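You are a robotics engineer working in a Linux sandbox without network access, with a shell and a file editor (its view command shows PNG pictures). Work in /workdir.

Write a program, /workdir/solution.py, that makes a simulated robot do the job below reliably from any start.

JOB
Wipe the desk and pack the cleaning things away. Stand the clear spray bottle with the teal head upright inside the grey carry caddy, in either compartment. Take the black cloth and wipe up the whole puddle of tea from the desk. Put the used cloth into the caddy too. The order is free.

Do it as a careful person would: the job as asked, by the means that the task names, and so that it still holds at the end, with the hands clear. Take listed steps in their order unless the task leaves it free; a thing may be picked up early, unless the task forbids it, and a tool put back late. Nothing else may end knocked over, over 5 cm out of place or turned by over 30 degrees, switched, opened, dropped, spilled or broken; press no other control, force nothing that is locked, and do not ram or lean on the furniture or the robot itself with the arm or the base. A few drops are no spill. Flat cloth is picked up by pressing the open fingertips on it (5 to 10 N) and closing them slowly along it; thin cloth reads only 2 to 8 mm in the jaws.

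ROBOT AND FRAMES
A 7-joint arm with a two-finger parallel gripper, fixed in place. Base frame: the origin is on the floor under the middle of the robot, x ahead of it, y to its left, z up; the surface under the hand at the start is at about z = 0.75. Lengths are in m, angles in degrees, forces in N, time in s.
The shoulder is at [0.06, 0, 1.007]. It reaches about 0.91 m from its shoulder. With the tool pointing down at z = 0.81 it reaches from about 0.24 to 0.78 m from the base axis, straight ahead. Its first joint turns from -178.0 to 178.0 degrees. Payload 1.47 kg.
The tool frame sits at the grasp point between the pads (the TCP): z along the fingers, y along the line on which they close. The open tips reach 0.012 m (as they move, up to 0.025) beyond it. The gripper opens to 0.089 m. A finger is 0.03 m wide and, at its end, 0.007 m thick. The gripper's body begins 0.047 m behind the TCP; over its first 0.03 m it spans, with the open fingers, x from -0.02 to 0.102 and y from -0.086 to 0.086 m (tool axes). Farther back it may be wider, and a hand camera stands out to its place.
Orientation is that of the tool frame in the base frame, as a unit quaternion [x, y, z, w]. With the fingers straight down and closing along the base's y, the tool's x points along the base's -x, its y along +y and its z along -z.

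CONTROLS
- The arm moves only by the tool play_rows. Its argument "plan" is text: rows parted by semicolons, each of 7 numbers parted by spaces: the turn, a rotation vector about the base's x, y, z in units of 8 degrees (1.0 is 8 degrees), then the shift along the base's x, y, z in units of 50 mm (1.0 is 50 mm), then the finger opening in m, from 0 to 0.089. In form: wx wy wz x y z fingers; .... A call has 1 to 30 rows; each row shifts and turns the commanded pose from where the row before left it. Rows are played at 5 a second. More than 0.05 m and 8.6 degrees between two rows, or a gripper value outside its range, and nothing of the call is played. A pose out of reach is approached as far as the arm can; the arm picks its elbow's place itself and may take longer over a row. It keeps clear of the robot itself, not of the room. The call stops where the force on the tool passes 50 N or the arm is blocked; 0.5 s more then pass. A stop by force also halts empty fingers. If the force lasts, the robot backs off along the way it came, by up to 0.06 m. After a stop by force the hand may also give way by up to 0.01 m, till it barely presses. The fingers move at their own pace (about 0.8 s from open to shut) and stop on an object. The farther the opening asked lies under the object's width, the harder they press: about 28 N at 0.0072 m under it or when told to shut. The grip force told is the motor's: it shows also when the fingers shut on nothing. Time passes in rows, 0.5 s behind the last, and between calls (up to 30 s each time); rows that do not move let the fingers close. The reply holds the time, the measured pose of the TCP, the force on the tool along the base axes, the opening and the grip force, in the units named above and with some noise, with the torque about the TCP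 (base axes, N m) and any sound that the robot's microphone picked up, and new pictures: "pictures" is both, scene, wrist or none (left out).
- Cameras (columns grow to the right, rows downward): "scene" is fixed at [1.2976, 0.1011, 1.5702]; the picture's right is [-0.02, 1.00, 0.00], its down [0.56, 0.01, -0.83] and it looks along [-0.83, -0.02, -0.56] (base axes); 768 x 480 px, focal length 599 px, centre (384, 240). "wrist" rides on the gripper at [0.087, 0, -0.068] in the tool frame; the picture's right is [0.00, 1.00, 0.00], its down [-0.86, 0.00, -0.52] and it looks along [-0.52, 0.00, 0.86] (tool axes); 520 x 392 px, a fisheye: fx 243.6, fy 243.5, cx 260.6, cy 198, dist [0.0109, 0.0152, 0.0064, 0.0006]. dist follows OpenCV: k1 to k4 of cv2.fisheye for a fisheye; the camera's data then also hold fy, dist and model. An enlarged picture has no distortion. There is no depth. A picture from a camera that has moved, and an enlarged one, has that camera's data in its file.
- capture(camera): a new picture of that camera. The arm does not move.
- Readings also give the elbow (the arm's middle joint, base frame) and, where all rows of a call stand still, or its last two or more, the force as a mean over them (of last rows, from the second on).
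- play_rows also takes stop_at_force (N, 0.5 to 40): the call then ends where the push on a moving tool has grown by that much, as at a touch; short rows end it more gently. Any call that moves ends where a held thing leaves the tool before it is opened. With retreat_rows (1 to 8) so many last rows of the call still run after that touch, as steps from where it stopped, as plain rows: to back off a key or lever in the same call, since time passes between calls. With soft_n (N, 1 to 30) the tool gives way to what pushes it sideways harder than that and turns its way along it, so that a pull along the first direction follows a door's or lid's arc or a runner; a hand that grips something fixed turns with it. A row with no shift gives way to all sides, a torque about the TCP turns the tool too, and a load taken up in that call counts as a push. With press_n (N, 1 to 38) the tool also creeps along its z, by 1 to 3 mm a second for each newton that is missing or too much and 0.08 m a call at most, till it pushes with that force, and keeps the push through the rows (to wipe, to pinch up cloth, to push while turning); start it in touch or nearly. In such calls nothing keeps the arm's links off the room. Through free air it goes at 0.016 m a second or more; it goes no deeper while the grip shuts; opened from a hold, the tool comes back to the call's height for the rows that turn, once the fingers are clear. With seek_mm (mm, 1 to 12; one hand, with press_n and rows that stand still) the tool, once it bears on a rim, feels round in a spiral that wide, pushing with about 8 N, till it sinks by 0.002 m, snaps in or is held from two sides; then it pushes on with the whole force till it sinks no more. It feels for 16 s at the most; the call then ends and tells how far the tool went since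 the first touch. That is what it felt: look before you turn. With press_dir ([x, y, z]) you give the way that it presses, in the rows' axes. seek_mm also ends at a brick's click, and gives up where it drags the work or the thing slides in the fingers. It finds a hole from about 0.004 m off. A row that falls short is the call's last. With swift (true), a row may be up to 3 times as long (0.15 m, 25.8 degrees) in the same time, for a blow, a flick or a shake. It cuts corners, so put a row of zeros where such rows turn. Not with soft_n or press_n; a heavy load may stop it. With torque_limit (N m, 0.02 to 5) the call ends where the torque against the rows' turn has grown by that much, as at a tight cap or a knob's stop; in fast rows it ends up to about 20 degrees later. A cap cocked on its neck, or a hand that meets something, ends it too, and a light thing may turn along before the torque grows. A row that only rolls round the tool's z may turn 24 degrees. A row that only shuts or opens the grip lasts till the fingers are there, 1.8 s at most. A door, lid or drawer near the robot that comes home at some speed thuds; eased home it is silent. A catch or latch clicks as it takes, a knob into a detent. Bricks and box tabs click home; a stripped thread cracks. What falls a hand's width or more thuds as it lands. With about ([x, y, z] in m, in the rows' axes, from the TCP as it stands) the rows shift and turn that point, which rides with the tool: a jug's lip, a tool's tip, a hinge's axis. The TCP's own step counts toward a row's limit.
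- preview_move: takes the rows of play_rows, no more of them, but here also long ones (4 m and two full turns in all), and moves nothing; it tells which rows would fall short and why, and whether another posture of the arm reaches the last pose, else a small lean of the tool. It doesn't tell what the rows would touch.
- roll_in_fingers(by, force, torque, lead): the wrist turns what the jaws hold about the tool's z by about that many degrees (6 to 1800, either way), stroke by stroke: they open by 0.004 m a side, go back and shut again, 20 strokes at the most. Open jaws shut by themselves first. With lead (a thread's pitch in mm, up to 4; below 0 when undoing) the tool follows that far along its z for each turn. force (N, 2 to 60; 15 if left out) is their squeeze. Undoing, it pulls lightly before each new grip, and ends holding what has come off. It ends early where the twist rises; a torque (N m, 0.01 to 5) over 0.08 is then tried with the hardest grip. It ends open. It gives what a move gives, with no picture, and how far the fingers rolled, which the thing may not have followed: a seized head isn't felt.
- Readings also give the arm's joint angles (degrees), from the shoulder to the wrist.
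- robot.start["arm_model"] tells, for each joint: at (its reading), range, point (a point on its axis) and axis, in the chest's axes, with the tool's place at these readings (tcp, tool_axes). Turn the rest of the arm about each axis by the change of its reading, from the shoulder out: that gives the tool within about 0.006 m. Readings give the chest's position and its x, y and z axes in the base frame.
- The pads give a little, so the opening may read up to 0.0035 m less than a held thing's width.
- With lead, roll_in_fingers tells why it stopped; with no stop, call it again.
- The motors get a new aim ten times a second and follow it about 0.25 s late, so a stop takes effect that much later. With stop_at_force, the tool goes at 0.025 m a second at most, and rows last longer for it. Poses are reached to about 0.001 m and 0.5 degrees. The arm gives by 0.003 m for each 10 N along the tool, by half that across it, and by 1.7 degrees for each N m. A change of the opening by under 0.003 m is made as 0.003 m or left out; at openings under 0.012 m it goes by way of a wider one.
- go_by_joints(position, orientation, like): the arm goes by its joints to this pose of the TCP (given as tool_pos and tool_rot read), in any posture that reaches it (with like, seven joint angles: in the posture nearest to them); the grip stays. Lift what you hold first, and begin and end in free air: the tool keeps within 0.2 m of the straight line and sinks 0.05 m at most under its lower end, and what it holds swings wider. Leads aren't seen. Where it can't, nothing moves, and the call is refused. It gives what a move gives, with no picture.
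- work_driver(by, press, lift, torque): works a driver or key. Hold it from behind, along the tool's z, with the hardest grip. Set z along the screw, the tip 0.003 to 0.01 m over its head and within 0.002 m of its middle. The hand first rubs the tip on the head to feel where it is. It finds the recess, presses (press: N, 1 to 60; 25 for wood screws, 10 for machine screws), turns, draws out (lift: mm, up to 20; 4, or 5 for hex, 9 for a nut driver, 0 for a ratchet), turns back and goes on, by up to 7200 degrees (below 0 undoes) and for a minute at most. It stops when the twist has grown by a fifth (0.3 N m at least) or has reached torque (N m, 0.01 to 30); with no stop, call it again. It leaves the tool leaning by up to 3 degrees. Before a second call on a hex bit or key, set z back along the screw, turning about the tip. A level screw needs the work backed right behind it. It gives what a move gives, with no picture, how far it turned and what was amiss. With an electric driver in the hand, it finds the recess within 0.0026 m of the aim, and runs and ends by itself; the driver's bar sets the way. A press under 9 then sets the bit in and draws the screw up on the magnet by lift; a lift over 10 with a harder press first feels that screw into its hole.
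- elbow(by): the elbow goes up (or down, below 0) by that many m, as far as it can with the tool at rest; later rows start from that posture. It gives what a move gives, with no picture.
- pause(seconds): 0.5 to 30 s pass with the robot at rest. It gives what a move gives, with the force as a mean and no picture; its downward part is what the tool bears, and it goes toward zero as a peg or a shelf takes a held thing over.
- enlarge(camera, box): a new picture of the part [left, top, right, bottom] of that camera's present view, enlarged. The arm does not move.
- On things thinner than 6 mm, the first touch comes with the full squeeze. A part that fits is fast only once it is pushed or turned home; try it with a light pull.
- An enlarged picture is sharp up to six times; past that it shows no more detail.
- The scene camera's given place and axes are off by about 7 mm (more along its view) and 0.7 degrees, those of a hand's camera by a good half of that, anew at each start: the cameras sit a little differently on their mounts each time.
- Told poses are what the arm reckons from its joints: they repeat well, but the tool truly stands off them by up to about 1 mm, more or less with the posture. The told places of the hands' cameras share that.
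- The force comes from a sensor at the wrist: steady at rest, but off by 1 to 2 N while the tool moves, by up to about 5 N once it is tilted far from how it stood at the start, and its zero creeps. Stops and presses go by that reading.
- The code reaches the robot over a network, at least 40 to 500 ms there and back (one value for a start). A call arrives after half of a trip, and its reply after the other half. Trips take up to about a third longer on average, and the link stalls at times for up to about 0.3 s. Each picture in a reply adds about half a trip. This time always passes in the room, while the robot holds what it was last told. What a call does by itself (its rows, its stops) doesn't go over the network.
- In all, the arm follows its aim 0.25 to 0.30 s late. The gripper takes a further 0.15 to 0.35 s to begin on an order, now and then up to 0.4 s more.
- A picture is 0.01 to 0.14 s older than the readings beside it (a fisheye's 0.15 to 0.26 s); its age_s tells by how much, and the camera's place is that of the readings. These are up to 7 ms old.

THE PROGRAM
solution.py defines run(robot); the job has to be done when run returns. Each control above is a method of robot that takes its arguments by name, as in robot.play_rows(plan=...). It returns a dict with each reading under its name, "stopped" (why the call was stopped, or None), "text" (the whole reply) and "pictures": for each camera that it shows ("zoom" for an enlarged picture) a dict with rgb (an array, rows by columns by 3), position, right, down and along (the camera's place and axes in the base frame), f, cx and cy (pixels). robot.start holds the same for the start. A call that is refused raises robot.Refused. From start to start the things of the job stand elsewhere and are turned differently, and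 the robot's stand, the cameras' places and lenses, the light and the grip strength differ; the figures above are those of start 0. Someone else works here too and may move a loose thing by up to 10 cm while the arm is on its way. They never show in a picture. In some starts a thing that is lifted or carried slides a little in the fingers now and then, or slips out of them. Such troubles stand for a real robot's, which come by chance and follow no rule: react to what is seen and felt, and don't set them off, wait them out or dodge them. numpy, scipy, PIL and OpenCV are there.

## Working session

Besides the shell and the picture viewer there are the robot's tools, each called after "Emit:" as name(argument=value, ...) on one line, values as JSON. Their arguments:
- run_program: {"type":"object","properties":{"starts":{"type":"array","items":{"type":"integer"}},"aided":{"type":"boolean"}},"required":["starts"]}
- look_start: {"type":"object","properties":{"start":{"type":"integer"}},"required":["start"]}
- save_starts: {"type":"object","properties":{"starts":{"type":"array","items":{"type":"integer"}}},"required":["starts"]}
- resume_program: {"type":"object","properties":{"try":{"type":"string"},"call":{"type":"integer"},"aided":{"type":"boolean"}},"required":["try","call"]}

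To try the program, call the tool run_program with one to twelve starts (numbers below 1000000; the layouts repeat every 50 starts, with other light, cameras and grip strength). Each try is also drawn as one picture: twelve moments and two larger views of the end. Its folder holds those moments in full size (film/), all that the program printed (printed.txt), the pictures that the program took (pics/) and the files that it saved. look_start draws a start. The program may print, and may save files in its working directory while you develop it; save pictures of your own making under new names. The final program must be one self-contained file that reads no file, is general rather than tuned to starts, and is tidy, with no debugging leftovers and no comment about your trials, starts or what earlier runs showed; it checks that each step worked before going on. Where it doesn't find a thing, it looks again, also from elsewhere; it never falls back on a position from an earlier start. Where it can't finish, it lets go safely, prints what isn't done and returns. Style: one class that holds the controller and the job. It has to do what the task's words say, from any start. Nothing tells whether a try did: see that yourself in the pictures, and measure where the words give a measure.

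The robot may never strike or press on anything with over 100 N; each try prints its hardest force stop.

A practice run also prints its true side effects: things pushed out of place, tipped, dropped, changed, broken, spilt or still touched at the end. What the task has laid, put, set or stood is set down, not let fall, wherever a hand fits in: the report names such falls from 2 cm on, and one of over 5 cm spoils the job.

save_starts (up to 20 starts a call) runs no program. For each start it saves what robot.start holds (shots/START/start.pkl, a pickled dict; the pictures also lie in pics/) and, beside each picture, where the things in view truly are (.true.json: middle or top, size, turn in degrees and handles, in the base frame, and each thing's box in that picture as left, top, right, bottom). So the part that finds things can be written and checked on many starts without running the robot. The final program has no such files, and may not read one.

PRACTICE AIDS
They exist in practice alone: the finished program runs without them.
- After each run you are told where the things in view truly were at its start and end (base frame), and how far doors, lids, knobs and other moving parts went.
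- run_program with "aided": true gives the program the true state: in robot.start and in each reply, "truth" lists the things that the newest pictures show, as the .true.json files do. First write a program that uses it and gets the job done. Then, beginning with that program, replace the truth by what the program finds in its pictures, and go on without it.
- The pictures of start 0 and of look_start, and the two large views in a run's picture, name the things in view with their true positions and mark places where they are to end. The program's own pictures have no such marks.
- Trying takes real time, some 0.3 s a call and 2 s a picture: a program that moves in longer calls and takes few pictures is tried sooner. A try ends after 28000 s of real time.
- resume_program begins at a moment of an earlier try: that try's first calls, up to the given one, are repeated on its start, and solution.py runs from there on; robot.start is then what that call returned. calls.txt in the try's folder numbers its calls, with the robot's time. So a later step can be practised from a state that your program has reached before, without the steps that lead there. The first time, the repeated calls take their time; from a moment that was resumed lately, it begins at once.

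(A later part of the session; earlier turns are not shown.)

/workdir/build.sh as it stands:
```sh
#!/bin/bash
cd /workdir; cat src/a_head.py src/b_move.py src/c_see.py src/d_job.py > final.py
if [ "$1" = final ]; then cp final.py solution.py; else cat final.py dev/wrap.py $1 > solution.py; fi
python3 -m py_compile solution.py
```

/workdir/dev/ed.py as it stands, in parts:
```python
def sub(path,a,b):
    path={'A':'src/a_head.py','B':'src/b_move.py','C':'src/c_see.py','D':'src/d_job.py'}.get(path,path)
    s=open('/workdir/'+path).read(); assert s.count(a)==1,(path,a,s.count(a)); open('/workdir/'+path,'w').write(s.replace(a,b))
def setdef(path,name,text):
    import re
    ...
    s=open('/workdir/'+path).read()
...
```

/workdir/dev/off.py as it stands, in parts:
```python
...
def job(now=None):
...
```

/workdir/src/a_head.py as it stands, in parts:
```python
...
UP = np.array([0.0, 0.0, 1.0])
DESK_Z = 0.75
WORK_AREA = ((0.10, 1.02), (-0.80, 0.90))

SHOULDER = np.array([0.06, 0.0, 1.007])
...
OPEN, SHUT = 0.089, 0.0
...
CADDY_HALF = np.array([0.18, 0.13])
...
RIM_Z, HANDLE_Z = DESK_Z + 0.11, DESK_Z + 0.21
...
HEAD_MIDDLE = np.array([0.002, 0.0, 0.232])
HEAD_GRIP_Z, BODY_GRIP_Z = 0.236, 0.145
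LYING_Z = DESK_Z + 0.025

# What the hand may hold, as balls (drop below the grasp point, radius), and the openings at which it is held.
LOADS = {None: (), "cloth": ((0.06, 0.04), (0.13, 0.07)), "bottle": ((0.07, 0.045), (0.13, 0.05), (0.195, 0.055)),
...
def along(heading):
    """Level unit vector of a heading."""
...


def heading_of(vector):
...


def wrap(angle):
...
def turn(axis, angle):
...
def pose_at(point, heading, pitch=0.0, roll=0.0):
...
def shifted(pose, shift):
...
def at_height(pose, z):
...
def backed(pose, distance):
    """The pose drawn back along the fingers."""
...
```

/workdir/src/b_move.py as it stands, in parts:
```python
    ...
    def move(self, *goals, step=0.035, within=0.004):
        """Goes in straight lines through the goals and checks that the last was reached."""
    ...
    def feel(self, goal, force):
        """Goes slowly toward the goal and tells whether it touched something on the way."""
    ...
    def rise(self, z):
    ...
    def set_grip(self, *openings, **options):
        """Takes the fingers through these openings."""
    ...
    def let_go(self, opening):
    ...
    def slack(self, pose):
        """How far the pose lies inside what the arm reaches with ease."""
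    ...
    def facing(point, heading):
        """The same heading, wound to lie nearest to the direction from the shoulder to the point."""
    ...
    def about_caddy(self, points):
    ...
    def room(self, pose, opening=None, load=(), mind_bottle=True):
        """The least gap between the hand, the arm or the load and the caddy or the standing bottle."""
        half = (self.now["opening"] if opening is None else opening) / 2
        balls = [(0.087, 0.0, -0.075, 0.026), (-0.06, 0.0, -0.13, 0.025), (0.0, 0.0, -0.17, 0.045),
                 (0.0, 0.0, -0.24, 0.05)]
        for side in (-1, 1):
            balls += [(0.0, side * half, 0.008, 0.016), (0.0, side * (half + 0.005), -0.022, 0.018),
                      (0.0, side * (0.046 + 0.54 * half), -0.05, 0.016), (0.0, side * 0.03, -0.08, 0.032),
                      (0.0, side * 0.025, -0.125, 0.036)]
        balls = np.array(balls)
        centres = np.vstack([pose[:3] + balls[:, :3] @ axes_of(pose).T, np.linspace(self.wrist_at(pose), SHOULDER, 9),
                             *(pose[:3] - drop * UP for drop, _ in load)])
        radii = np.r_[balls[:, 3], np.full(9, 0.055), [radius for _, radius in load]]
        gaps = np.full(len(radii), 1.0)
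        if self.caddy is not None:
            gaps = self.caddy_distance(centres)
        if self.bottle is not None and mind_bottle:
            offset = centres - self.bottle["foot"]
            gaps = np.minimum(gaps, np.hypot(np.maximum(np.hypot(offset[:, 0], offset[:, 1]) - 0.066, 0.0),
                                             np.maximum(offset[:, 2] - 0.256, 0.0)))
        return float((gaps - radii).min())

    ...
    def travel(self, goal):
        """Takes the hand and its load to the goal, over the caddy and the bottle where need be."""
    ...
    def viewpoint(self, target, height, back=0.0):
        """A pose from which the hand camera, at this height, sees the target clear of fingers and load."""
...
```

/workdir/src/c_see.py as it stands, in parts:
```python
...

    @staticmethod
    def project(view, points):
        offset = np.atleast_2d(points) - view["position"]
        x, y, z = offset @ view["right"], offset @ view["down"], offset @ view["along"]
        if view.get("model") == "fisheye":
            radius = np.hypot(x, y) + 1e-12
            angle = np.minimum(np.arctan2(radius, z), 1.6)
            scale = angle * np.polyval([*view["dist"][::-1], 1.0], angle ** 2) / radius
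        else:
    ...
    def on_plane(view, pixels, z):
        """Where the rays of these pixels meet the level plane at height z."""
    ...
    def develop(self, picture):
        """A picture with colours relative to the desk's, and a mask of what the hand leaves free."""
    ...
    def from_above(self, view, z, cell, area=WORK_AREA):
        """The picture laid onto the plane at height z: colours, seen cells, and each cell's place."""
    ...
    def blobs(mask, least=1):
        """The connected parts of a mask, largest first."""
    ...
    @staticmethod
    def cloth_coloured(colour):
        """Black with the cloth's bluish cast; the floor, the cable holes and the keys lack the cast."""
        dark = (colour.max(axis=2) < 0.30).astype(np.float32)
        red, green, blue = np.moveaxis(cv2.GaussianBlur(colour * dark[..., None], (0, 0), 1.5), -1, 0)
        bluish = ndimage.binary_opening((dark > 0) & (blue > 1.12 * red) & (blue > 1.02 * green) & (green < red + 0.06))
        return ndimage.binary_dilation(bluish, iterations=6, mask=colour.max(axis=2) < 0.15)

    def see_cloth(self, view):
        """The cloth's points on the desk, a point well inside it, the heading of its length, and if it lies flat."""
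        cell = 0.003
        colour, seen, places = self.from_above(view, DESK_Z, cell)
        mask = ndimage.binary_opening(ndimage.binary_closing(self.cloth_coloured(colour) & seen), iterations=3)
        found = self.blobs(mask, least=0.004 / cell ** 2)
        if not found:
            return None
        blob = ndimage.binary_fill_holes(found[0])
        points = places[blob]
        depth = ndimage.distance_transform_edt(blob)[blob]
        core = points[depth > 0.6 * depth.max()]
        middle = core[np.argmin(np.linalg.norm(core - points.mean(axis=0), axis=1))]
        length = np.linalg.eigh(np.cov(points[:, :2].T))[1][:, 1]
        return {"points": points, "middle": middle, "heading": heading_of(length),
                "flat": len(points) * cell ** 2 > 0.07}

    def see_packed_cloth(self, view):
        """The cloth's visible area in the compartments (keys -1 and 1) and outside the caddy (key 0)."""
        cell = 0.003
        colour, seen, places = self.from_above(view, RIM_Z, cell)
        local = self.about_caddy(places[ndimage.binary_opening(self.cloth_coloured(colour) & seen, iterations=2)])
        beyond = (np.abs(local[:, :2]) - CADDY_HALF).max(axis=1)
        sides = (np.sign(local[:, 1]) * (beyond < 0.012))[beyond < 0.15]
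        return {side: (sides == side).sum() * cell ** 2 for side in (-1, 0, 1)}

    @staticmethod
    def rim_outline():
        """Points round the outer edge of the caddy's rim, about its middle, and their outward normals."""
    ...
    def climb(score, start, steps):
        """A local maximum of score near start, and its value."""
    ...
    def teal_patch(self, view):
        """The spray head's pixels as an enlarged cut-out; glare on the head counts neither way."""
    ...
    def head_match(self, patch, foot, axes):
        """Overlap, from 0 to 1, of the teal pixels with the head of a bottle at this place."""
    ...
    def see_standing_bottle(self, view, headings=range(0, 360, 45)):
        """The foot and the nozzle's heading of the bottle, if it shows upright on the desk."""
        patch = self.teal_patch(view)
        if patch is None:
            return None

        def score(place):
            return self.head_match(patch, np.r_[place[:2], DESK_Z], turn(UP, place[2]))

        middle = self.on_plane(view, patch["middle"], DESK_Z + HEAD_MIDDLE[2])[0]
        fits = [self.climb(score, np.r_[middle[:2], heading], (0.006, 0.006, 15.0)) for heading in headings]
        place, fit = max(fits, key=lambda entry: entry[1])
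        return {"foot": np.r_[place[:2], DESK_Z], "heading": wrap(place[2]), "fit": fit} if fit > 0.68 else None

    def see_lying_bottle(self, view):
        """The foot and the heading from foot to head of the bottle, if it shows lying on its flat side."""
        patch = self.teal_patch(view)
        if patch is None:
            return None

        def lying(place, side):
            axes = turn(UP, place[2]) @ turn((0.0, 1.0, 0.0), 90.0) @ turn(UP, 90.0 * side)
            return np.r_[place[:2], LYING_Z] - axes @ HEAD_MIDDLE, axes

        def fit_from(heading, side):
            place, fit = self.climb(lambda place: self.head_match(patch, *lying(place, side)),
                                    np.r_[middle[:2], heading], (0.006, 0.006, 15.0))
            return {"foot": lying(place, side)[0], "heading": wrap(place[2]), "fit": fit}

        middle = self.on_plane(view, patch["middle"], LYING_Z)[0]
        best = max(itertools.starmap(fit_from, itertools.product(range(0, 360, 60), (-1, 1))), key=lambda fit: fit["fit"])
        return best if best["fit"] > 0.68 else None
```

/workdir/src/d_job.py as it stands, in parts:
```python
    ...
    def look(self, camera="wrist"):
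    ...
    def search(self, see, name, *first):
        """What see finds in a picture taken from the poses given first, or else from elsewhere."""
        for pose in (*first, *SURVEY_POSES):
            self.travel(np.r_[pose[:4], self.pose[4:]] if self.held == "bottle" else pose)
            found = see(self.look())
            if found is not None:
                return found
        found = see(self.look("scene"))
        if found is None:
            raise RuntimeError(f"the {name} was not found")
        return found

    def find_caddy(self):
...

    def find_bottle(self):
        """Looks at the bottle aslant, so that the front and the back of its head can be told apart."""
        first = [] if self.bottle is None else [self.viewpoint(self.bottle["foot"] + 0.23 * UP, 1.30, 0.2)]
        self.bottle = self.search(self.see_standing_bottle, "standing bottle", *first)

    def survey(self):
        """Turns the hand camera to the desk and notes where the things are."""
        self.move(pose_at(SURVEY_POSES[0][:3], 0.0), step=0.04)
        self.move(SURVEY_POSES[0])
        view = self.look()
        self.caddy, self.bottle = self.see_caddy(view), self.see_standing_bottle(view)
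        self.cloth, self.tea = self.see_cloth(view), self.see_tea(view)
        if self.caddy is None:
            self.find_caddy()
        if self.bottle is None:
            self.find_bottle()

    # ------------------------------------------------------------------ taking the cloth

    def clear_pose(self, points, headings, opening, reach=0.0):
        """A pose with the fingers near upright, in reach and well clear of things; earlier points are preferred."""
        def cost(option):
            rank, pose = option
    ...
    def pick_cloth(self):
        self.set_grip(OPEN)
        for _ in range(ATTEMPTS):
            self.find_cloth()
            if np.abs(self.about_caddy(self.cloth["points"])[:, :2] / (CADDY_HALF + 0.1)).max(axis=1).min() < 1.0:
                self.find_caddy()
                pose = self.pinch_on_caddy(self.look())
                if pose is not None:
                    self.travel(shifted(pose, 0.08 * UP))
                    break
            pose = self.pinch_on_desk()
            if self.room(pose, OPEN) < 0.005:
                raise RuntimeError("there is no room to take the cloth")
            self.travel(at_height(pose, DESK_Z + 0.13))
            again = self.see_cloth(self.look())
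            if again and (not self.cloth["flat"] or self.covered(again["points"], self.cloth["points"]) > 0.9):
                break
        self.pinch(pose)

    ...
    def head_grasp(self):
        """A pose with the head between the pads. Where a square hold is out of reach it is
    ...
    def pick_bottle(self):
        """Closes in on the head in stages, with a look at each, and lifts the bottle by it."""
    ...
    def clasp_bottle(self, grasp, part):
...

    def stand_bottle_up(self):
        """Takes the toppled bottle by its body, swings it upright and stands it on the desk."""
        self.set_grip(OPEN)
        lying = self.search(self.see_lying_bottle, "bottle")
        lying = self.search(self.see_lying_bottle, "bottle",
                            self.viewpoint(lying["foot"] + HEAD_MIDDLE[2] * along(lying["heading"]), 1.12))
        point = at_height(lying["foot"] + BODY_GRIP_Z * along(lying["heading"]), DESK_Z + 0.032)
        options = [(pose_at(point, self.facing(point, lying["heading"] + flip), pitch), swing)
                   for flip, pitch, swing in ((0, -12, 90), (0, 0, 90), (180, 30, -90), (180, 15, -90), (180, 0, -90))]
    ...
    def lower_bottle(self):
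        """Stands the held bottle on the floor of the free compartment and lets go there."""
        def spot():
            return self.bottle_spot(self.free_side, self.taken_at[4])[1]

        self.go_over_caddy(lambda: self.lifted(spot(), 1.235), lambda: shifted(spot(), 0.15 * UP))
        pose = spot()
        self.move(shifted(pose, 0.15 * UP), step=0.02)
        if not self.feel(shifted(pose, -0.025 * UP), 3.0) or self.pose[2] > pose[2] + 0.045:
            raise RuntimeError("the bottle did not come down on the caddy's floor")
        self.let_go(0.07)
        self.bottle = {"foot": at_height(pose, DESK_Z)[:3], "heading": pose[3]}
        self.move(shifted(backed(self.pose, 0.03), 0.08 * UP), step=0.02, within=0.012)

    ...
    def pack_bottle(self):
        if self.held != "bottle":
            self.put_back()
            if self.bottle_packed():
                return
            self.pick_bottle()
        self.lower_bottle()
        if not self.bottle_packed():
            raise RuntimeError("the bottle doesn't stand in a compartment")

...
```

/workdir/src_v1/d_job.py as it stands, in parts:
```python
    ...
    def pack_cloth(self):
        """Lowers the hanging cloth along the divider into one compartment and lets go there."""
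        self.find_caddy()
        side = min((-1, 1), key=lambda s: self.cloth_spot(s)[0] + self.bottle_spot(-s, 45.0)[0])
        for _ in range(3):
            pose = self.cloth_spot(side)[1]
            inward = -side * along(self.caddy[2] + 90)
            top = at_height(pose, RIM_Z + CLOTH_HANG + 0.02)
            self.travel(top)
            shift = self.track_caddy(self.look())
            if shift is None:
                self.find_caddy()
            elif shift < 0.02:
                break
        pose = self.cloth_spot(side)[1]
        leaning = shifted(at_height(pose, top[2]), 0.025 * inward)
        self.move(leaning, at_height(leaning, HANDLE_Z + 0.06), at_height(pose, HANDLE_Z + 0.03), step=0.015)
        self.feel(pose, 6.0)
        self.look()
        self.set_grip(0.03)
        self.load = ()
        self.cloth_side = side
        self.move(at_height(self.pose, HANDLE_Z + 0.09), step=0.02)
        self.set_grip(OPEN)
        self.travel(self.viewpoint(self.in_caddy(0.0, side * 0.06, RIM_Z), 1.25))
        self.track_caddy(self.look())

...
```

View /workdir/v/a.png

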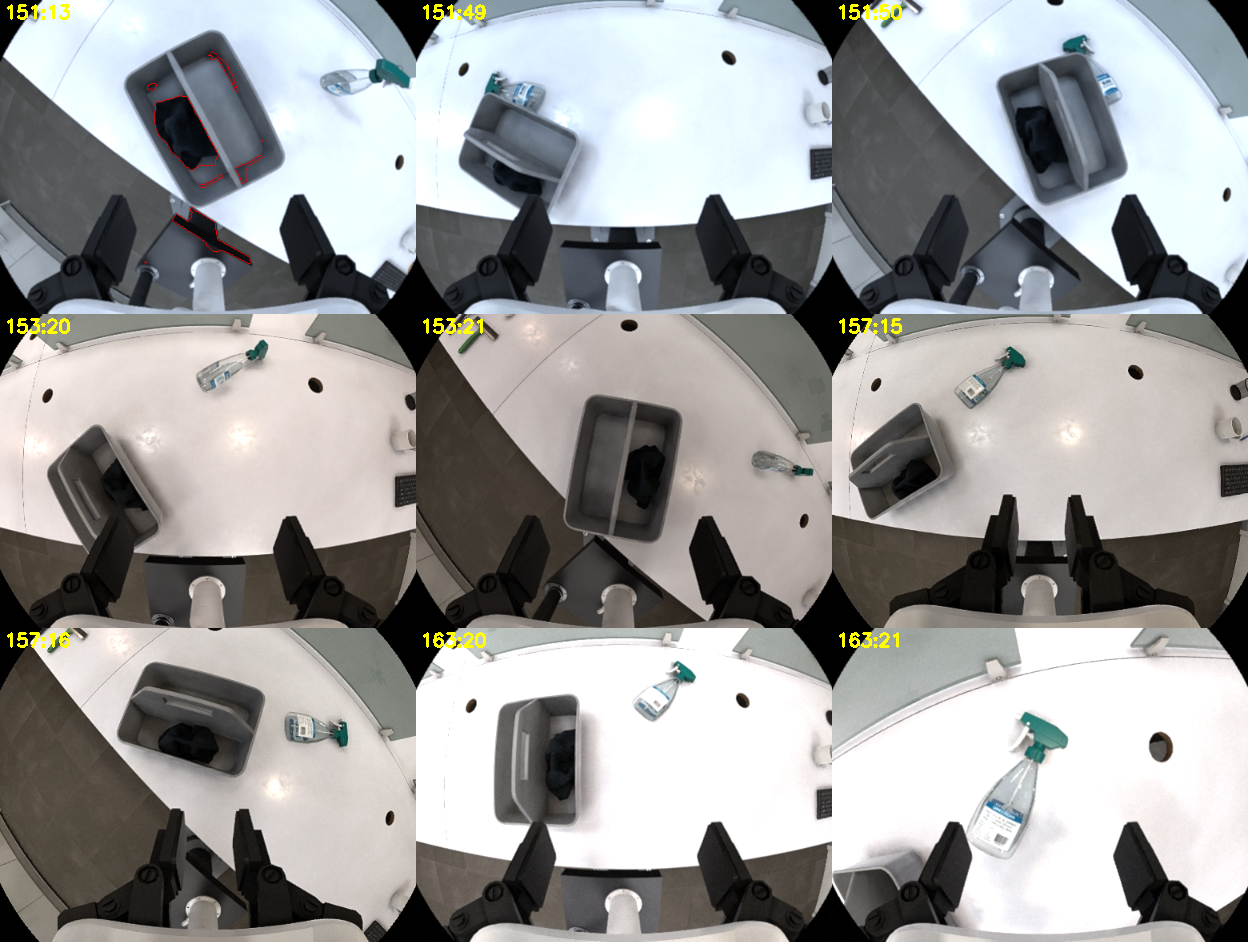

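```bash
cd /workdir && cat > dev/clothstat.py <<'E'
import sys,glob,re; sys.path.insert(0,'/workdir/dev')
from off import *
from scipy import ndimage
rows=[]
for pre in sys.argv[1:]:
  for r in sorted(glob.glob('/workdir/runs/%s*'%pre)):
    r=r.split('/')[-1]; LOG=pickle.load(open('/workdir/runs/'+r+'/log.pkl','rb'))
    idx=[i for i,(t,l) in enumerate(LOG) if t.endswith('cloth_side/look')]
    if not idx: continue
    l=LOG[idx[0]][1]; j=job(l); j.caddy=l['caddy']; v=j.develop(l['pictures']['wrist'])
    c,s,p=j.from_above(v,F.RIM_Z,0.003); loc=j.about_caddy(p.reshape(-1,3)).reshape(p.shape)
    ins=(np.abs(loc[...,0])<0.17)&(np.abs(loc[...,1])<0.12)&s
    g=c.max(2); core=j.blobs(ndimage.binary_opening(ins&(g<0.16),iterations=2))[0]
    side=np.sign(loc[core][:,1].mean()); other=ins&(loc[...,1]*side<0)
    body=ndimage.binary_erosion(ndimage.binary_fill_holes(ndimage.binary_closing(np.pad(core,5),iterations=4))[5:-5,5:-5],iterations=2)
    rows.append((r[9:],*np.percentile(g[body],[50,90,99]),*np.percentile(g[other],[0.5,5]),np.median(c[body][:,2]/c[body][:,0]),np.median(c[other][:,2]/c[other][:,0]),np.median((c[...,2]/c[...,0])[other&(g<np.percentile(g[other],5))])))
a=np.array([x[1:] for x in rows]); print(len(a),'cloth g50 g90 g99 | empty g0.5 g5 | b/r cloth, caddy, caddy shade')
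for q in (0,10,50,90,100): print(q,np.percentile(a,q,axis=0).round(2))
E
python3 dev/clothstat.py 010 011 012 013
```

```text
40 cloth g50 g90 g99 | empty g0.5 g5 | b/r cloth, caddy, caddy shade
0 [0.05 0.09 0.1  0.11 0.18 1.18 0.95 0.91]
10 [0.05 0.1  0.13 0.13 0.2  1.22 0.97 0.95]
50 [0.07 0.13 0.16 0.17 0.22 1.33 1.   0.99]
90 [0.08 0.14 0.18 0.2  0.25 1.44 1.03 1.04]
100 [0.1  0.16 0.2  0.24 0.27 1.7  1.05 1.06]
```

```bash
cd /workdir/dev && python3 - <<'E'
from ed import *
setdef('C','cloth_coloured','''    @staticmethod
    def cloth_coloured(colour, lightest=0.2):
        """Black with the cloth's bluish cast, and the deep shade in its folds."""
        dark = colour.max(axis=2) < lightest
        red, green, blue = np.moveaxis(cv2.GaussianBlur(colour * dark[..., None], (0, 0), 1.5), -1, 0)
        bluish = ndimage.binary_opening(dark & (blue > 1.12 * red) & (blue > 1.02 * green) & (green < red + 0.06))
        return ndimage.binary_dilation(bluish, iterations=6, mask=colour.max(axis=2) < 0.15)
''')
sub('C','''        mask = ndimage.binary_opening(ndimage.binary_closing(self.cloth_coloured(colour) & seen), iterations=3)
        found = self.blobs(mask, least=0.004 / cell ** 2)
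''','''        mask = ndimage.binary_opening(ndimage.binary_closing(self.cloth_coloured(colour, 0.3) & seen), iterations=3)
        found = [blob for blob in self.blobs(mask, least=0.004 / cell ** 2) if places[blob][:, 0].mean() > DESK_EDGE]
''')
setdef('C','see_packed_cloth','''    def see_packed_cloth(self, view):
        """The cloth's visible area in the compartments (keys -1 and 1) and out over the rim (key 0)."""
        cell = 0.003
        colour, seen, places = self.from_above(view, RIM_Z, cell)
        local = self.about_caddy(places.reshape(-1, 3)).reshape(places.shape)
        beyond = (np.abs(local[..., :2]) - CADDY_HALF).max(axis=2)
        mask = ndimage.binary_closing(ndimage.binary_opening(self.cloth_coloured(colour) & seen, iterations=2), iterations=2)
        blob = next((blob for blob in self.blobs(mask) if beyond[blob].min() < -0.015), np.zeros_like(mask))
        sides = np.sign(local[blob][:, 1]) * (beyond[blob] < 0.012)
        return {side: (sides == side).sum() * cell ** 2 for side in (-1, 0, 1)}
''')
sub('A',"DESK_Z = 0.75\n","DESK_Z, DESK_EDGE = 0.75, 0.24\n")
sub('A',"LYING_Z = DESK_Z + 0.025\n","LYING_Z = DESK_Z + 0.025\nSTANDING_SPOT, LYING_SPOT = np.array([0.68, -0.2, DESK_Z]), np.array([0.55, -0.2, DESK_Z])\n")
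sub('C','''        return {"foot": np.r_[place[:2], DESK_Z], "heading": wrap(place[2]), "fit": fit} if fit > 0.68 else None''',
'''        return {"foot": np.r_[place[:2], DESK_Z], "heading": wrap(place[2]), "upright": True, "fit": fit} if fit > 0.68 else None''')
setdef('C','see_lying_bottle','''    def see_lying_bottle(self, view):
        """The foot and the heading from foot to head of the bottle, if it shows lying on the desk."""
        patch = self.teal_patch(view)
        if patch is None:
            return None

        def lying(place):
            axes = turn(UP, place[2]) @ turn((0.0, 1.0, 0.0), 90.0) @ turn(UP, place[3])
            return np.r_[place[:2], LYING_Z] - axes @ HEAD_MIDDLE, axes

        middle = self.on_plane(view, patch["middle"], LYING_Z)[0]
        fits = [self.climb(lambda place: self.head_match(patch, *lying(place)), np.r_[middle[:2], heading, roll],
                           (0.006, 0.006, 15.0, 15.0)) for heading in range(0, 360, 60) for roll in range(0, 360, 90)]
        place, fit = max(fits, key=lambda entry: entry[1])
        return {"foot": at_height(lying(place)[0], DESK_Z), "heading": wrap(place[2]), "upright": False, "fit": fit} if fit > 0.68 else None

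    def see_bottle(self, view):
        return self.see_standing_bottle(view) or self.see_lying_bottle(view)
''')
sub('B','''            offset = centres - self.bottle["foot"]
            gaps = np.minimum(gaps, np.hypot(np.maximum(np.hypot(offset[:, 0], offset[:, 1]) - 0.066, 0.0),
                                             np.maximum(offset[:, 2] - 0.256, 0.0)))
''','''            run_on, radius, height = (0.0, 0.066, 0.256) if self.bottle["upright"] else (0.13, 0.14, 0.08)
            offset = centres - self.bottle["foot"] - run_on * along(self.bottle["heading"])
            gaps = np.minimum(gaps, np.hypot(np.maximum(np.hypot(offset[:, 0], offset[:, 1]) - radius, 0.0),
                                             np.maximum(offset[:, 2] - height, 0.0)))
''')
sub('B',"and the caddy or the standing bottle.","and the caddy or the bottle.")
sub('D','''        found = see(self.look("scene"))
        if found is None:
            raise RuntimeError(f"the {name} was not found")
        return found
''','''        raise RuntimeError(f"the {name} was not found")
''')
setdef('D','look','''    def look(self):
        return self.develop(self.robot.capture(camera="wrist")["pictures"]["wrist"])
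''')
setdef('D','find_bottle','''    def find_bottle(self):
        """Looks at a standing bottle aslant, to tell the front of its head from the back, and at a lying one from above."""
        first = []
        if self.bottle is not None and self.bottle["upright"]:
            first = [self.viewpoint(self.bottle["foot"] + HEAD_MIDDLE[2] * UP, 1.30, back=0.2)]
        elif self.bottle is not None:
            first = [self.viewpoint(self.bottle["foot"] + HEAD_MIDDLE[2] * along(self.bottle["heading"]), 1.10)]
        self.bottle = self.search(self.see_bottle, "bottle", *first)
''')
setdef('D','stand_bottle_up','''    def body_grasp(self):
        """A pose with the toppled bottle's body between the pads, if possible with the camera over its head."""
        heading = self.bottle["heading"]
        point = self.bottle["foot"] + BODY_GRIP_Z * along(heading) + 0.032 * UP
        for skew, pitch, flip in itertools.product((0, 15, -15, 30, -30), (-10.0, 0.0, 18.0, 35.0), (0, 180)):
            pose = pose_at(point, self.facing(point, heading + flip + skew), pitch)
            if (min(self.slack(pose), self.slack(backed(pose, 0.1))) > 0.006
                    and min(self.room(backed(pose, back), OPEN, mind_bottle=False) for back in (0.0, 0.06)) > 0.005):
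                return pose, flip
        raise RuntimeError("the toppled bottle is out of reach")

    def raise_bottle(self):
        """Swings the toppled bottle upright on a free spot. If its hold allows no swing, it is laid handier instead."""
        self.set_grip(OPEN)
        self.find_bottle()
        grasp, flip = self.body_grasp()
        self.travel(backed(grasp, 0.13))
        self.move(backed(grasp, 0.05), step=0.02)
        self.feel(grasp, 6.0)
        self.clasp_bottle(self.pose, "bottle's body")
        self.rise(DESK_Z + 0.1)
        outward = heading_of(STANDING_SPOT - SHOULDER)
        swings = not flip and grasp[4] <= 0.0
        if swings:
            pose = pose_at(STANDING_SPOT + BODY_GRIP_Z * UP, outward, grasp[4] + 90.0)
        else:
            pose = pose_at(LYING_SPOT + 0.032 * UP, outward + (math.copysign(115.0, grasp[3]) if flip else 0.0), grasp[4])
        self.travel(pose_at(LYING_SPOT + 0.25 * UP, pose[3], grasp[4]))
        self.move(at_height(pose, DESK_Z + 0.25), shifted(pose, 0.035 * UP), step=0.02, within=0.012)
        if not self.feel(shifted(pose, -0.03 * UP), 3.0):
            raise RuntimeError("the bottle did not come down on the desk")
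        self.let_go(OPEN)
        heading = pose[3] + flip
        self.bottle = {"foot": at_height(pose, DESK_Z)[:3] - (0.0 if swings else BODY_GRIP_Z) * along(heading),
                       "heading": heading, "upright": swings}
        self.move(backed(self.pose, 0.1), step=0.015, within=0.012)
        self.rise(1.12)
''')
sub('D','''        try:
            self.find_bottle()
        except RuntimeError:
            self.bottle = None
            self.stand_bottle_up()
            self.find_bottle()
''','''        self.find_bottle()
''')
sub('D','''            self.pick_bottle()
        self.lower_bottle()''','''            for _ in range(3):
                if not self.bottle["upright"]:
                    self.raise_bottle()
                    self.find_bottle()
            self.pick_bottle()
        self.lower_bottle()''')
sub('D','''        self.set_grip(OPEN)
        grasp = self.head_grasp()
''','''        if not self.bottle["upright"]:
            raise RuntimeError("the bottle doesn't stay upright")
        self.set_grip(OPEN)
        grasp = self.head_grasp()
''')
sub('D','''"heading": pose[3]}
        self.move(shifted(backed''','''"heading": pose[3], "upright": True}
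        self.move(shifted(backed''')
sub('D','''        if self.bottle is None:
            return None
        x, y''','''        if self.bottle is None or not self.bottle["upright"]:
            return None
        x, y''')
E
cd /workdir; ./build.sh v/f.py; cat > dev/packall.py <<'E'
import sys,glob,re; sys.path.insert(0,'/workdir/dev')
from off import *
rows=[];fl=[]
for pre in sys.argv[1:]:
  for r in sorted(glob.glob('/workdir/runs/%s*'%pre)):
    r=r.split('/')[-1]; LOG=pickle.load(open('/workdir/runs/'+r+'/log.pkl','rb'))
    for t,l in LOG:
        if t.endswith(('cloth_side/look','bottle_packed/look')):
            j=job(l); j.caddy=l['caddy']; v=j.develop(l['pictures']['wrist']); a=j.see_packed_cloth(v); s=max((-1,1),key=a.get)
            rows.append((a[s],(a[0]+a[-s])/max(a[s],1e-6)))
            if rows[-1][1]>0.03 or a[s]<0.008: print(r,t,a)
    for t,l in LOG[:2]:
        j=job(l); c=j.see_cloth(j.develop(l['pictures']['wrist'])); fl.append(len(c['points'])*9e-6 if c else 0)
print(len(rows),np.percentile(rows,[0,50,100],axis=0).round(4).tolist(),np.percentile(fl,[0,5,50,100]))
E
python3 dev/packall.py 010 011 012 013
```

```text
64 [[0.0102, 0.0], [0.0124, 0.0], [0.0156, 0.0]] [0.08469    0.08634195 0.0912735  0.096777  ]
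```

Emit:
run_program(starts=[151,153,157,163], aided=true)

```text
start 151: the program ran to its end; ended at 266 s after 127 calls; force stops 0; side effects: spray bottle was dropped, not set down; spray bottle was let fall 21 cm into its place; picture: runs/014_start151/film.png
truly, at the start (base frame, m): spray bottle middle [0.814, 0.069, 0.85], turned -71.0 degrees; cleaning caddy middle [0.484, 0.316, 0.855], turned -116.0 degrees; cloth middle [0.571, -0.386, 0.752], its own corners [[0.441, -0.19, 0.751], [0.49, -0.204, 0.751], [0.795, -0.411, 0.751], [0.781, -0.328, 0.751]], 54% lying open
truly, at the end (base frame, m): spray bottle middle [0.562, 0.252, 0.854], turned 56.0 degrees; cleaning caddy middle [0.506, 0.304, 0.855], turned -120.0 degrees; cloth middle [0.447, 0.326, 0.788], its own corners [[0.39, 0.269, 0.755], [0.388, 0.256, 0.76], [0.397, 0.331, 0.755], [0.43, 0.347, 0.76]], 10% lying open; spray head middle [0.565, 0.256, 0.888], turned 56.0 degrees; spray nozzle middle [0.595, 0.301, 0.999], turned to 0.0 degrees (shut 0.0, open 90.0); spray trigger middle [0.582, 0.282, 0.964], turned to -0.0 degrees (shut 0.0, open 19.0)
truly, parts that move: spray nozzle turns from 0 (shut) to 90 (open) degrees: 0 at the start, 0 to 0 on the way, 0 at the end; spray trigger turns from 0 (shut) to 19 (open) degrees: -0 at the start, -0 to -0 on the way, -0 at the end
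FAULT drop lower_bottle 13
pack_bottle: the bottle slipped out of the fingers
pack_bottle: the jaws missed the bottle
pack_bottle: the jaws missed the bottle
pack_bottle: the jaws missed the bottle
pack_bottle: the jaws missed the bottle
withdraw: a move ended early: stopped in row 4: the held thing left the tool; the commanded pose is now the measured one
Not done: packing the bottle

start 153: the program ran to its end; ended at 337 s after 129 calls; force stops 0; side effects: spray bottle tipped; spray bottle was dropped, not set down; picture: runs/014_start153/film.png
truly, at the start (base frame, m): spray bottle middle [0.764, 0.069, 0.85], turned -71.0 degrees; cleaning caddy middle [0.397, 0.314, 0.855], turned -146.0 degrees; cloth middle [0.521, -0.386, 0.752], its own corners [[0.391, -0.19, 0.751], [0.44, -0.204, 0.751], [0.745, -0.411, 0.751], [0.731, -0.328, 0.751]], 54% lying open
truly, at the end (base frame, m): spray bottle middle [0.388, 0.398, 0.822], turned -45.0 degrees; cleaning caddy middle [0.394, 0.318, 0.855], turned -146.0 degrees; cloth middle [0.422, 0.266, 0.786], its own corners [[0.359, 0.247, 0.755], [0.355, 0.268, 0.755], [0.419, 0.305, 0.755], [0.407, 0.283, 0.755]], 10% lying open
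truly, parts that move: spray nozzle turns from 0 (shut) to 90 (open) degrees: 0 at the start, 0 to 0.5 on the way, 0.5 at the end; spray trigger turns from 0 (shut) to 19 (open) degrees: -0 at the start, -0 to -0 on the way, -0 at the end
FAULT drop lower_bottle 6
pack_bottle: the bottle slipped out of the fingers
pack_bottle: the bottle was not found
pack_bottle: the bottle was not found
pack_bottle: the jaws missed the bottle
pack_bottle: the jaws missed the bottle
Not done: packing the bottle

start 157: the program ran to its end; ended at 417 s after 154 calls; force stops 0; side effects: none; picture: runs/014_start157/film.png
truly, at the start (base frame, m): spray bottle middle [0.814, 0.119, 0.85], turned -71.0 degrees; cleaning caddy middle [0.487, 0.473, 0.855], turned 117.0 degrees; cloth middle [0.571, -0.336, 0.752], its own corners [[0.441, -0.14, 0.751], [0.49, -0.154, 0.751], [0.795, -0.361, 0.751], [0.781, -0.278, 0.751]], 54% lying open
truly, at the end (base frame, m): spray bottle middle [0.532, 0.502, 0.854], turned 105.0 degrees; cleaning caddy middle [0.487, 0.473, 0.855], turned 117.0 degrees; cloth middle [0.432, 0.437, 0.791], its own corners [[0.411, 0.378, 0.755], [0.422, 0.41, 0.76], [0.41, 0.392, 0.756], [0.395, 0.403, 0.784]], 12% lying open
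truly, parts that move: spray nozzle turns from 0 (shut) to 90 (open) degrees: 0 at the start, 0 to 0 on the way, 0 at the end; spray trigger turns from 0 (shut) to 19 (open) degrees: -0 at the start, -0 to -0 on the way, -0 at the end
FAULT drop lower_bottle 8
pack_bottle: the bottle slipped out of the fingers
pack_bottle: the bottle's body slipped out of the fingers
pack_bottle: a move ended early: stopped in row 4: the held thing left the tool; the commanded pose is now the measured one
Done.

start 163: the program ran to its end; ended at 259 s after 111 calls; force stops 0; side effects: spray bottle tipped; spray bottle was dropped, not set down; spray bottle was let fall 32 cm into its place; picture: runs/014_start163/film.png
truly, at the start (base frame, m): spray bottle middle [0.764, 0.019, 0.85], turned -71.0 degrees; cleaning caddy middle [0.538, 0.248, 0.855], turned 1.0 degrees; cloth middle [0.521, -0.436, 0.752], its own corners [[0.39, -0.24, 0.751], [0.44, -0.254, 0.751], [0.745, -0.461, 0.751], [0.731, -0.378, 0.751]], 54% lying open
truly, at the end (base frame, m): spray bottle middle [0.836, 0.051, 0.777], turned -72.0 degrees; cleaning caddy middle [0.538, 0.248, 0.855], turned 1.0 degrees; cloth middle [0.533, 0.193, 0.784], its own corners [[0.472, 0.235, 0.757], [0.519, 0.196, 0.761], [0.609, 0.242, 0.755], [0.551, 0.214, 0.755]], 11% lying open
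truly, parts that move: spray nozzle turns from 0 (shut) to 90 (open) degrees: 0 at the start, 0 to 0 on the way, 0 at the end; spray trigger turns from 0 (shut) to 19 (open) degrees: -0 at the start, -0 to -0 on the way, -0 at the end
FAULT drop lower_bottle 8
pack_bottle: the bottle slipped out of the fingers
pack_bottle: the bottle's body slipped out of the fingers
pack_bottle: the bottle's body slipped out of the fingers
pack_bottle: the bottle's body slipped out of the fingers
pack_bottle: the bottle's body slipped out of the fingers
withdraw: the bottle's body slipped out of the fingers
Not done: packing the bottle
```

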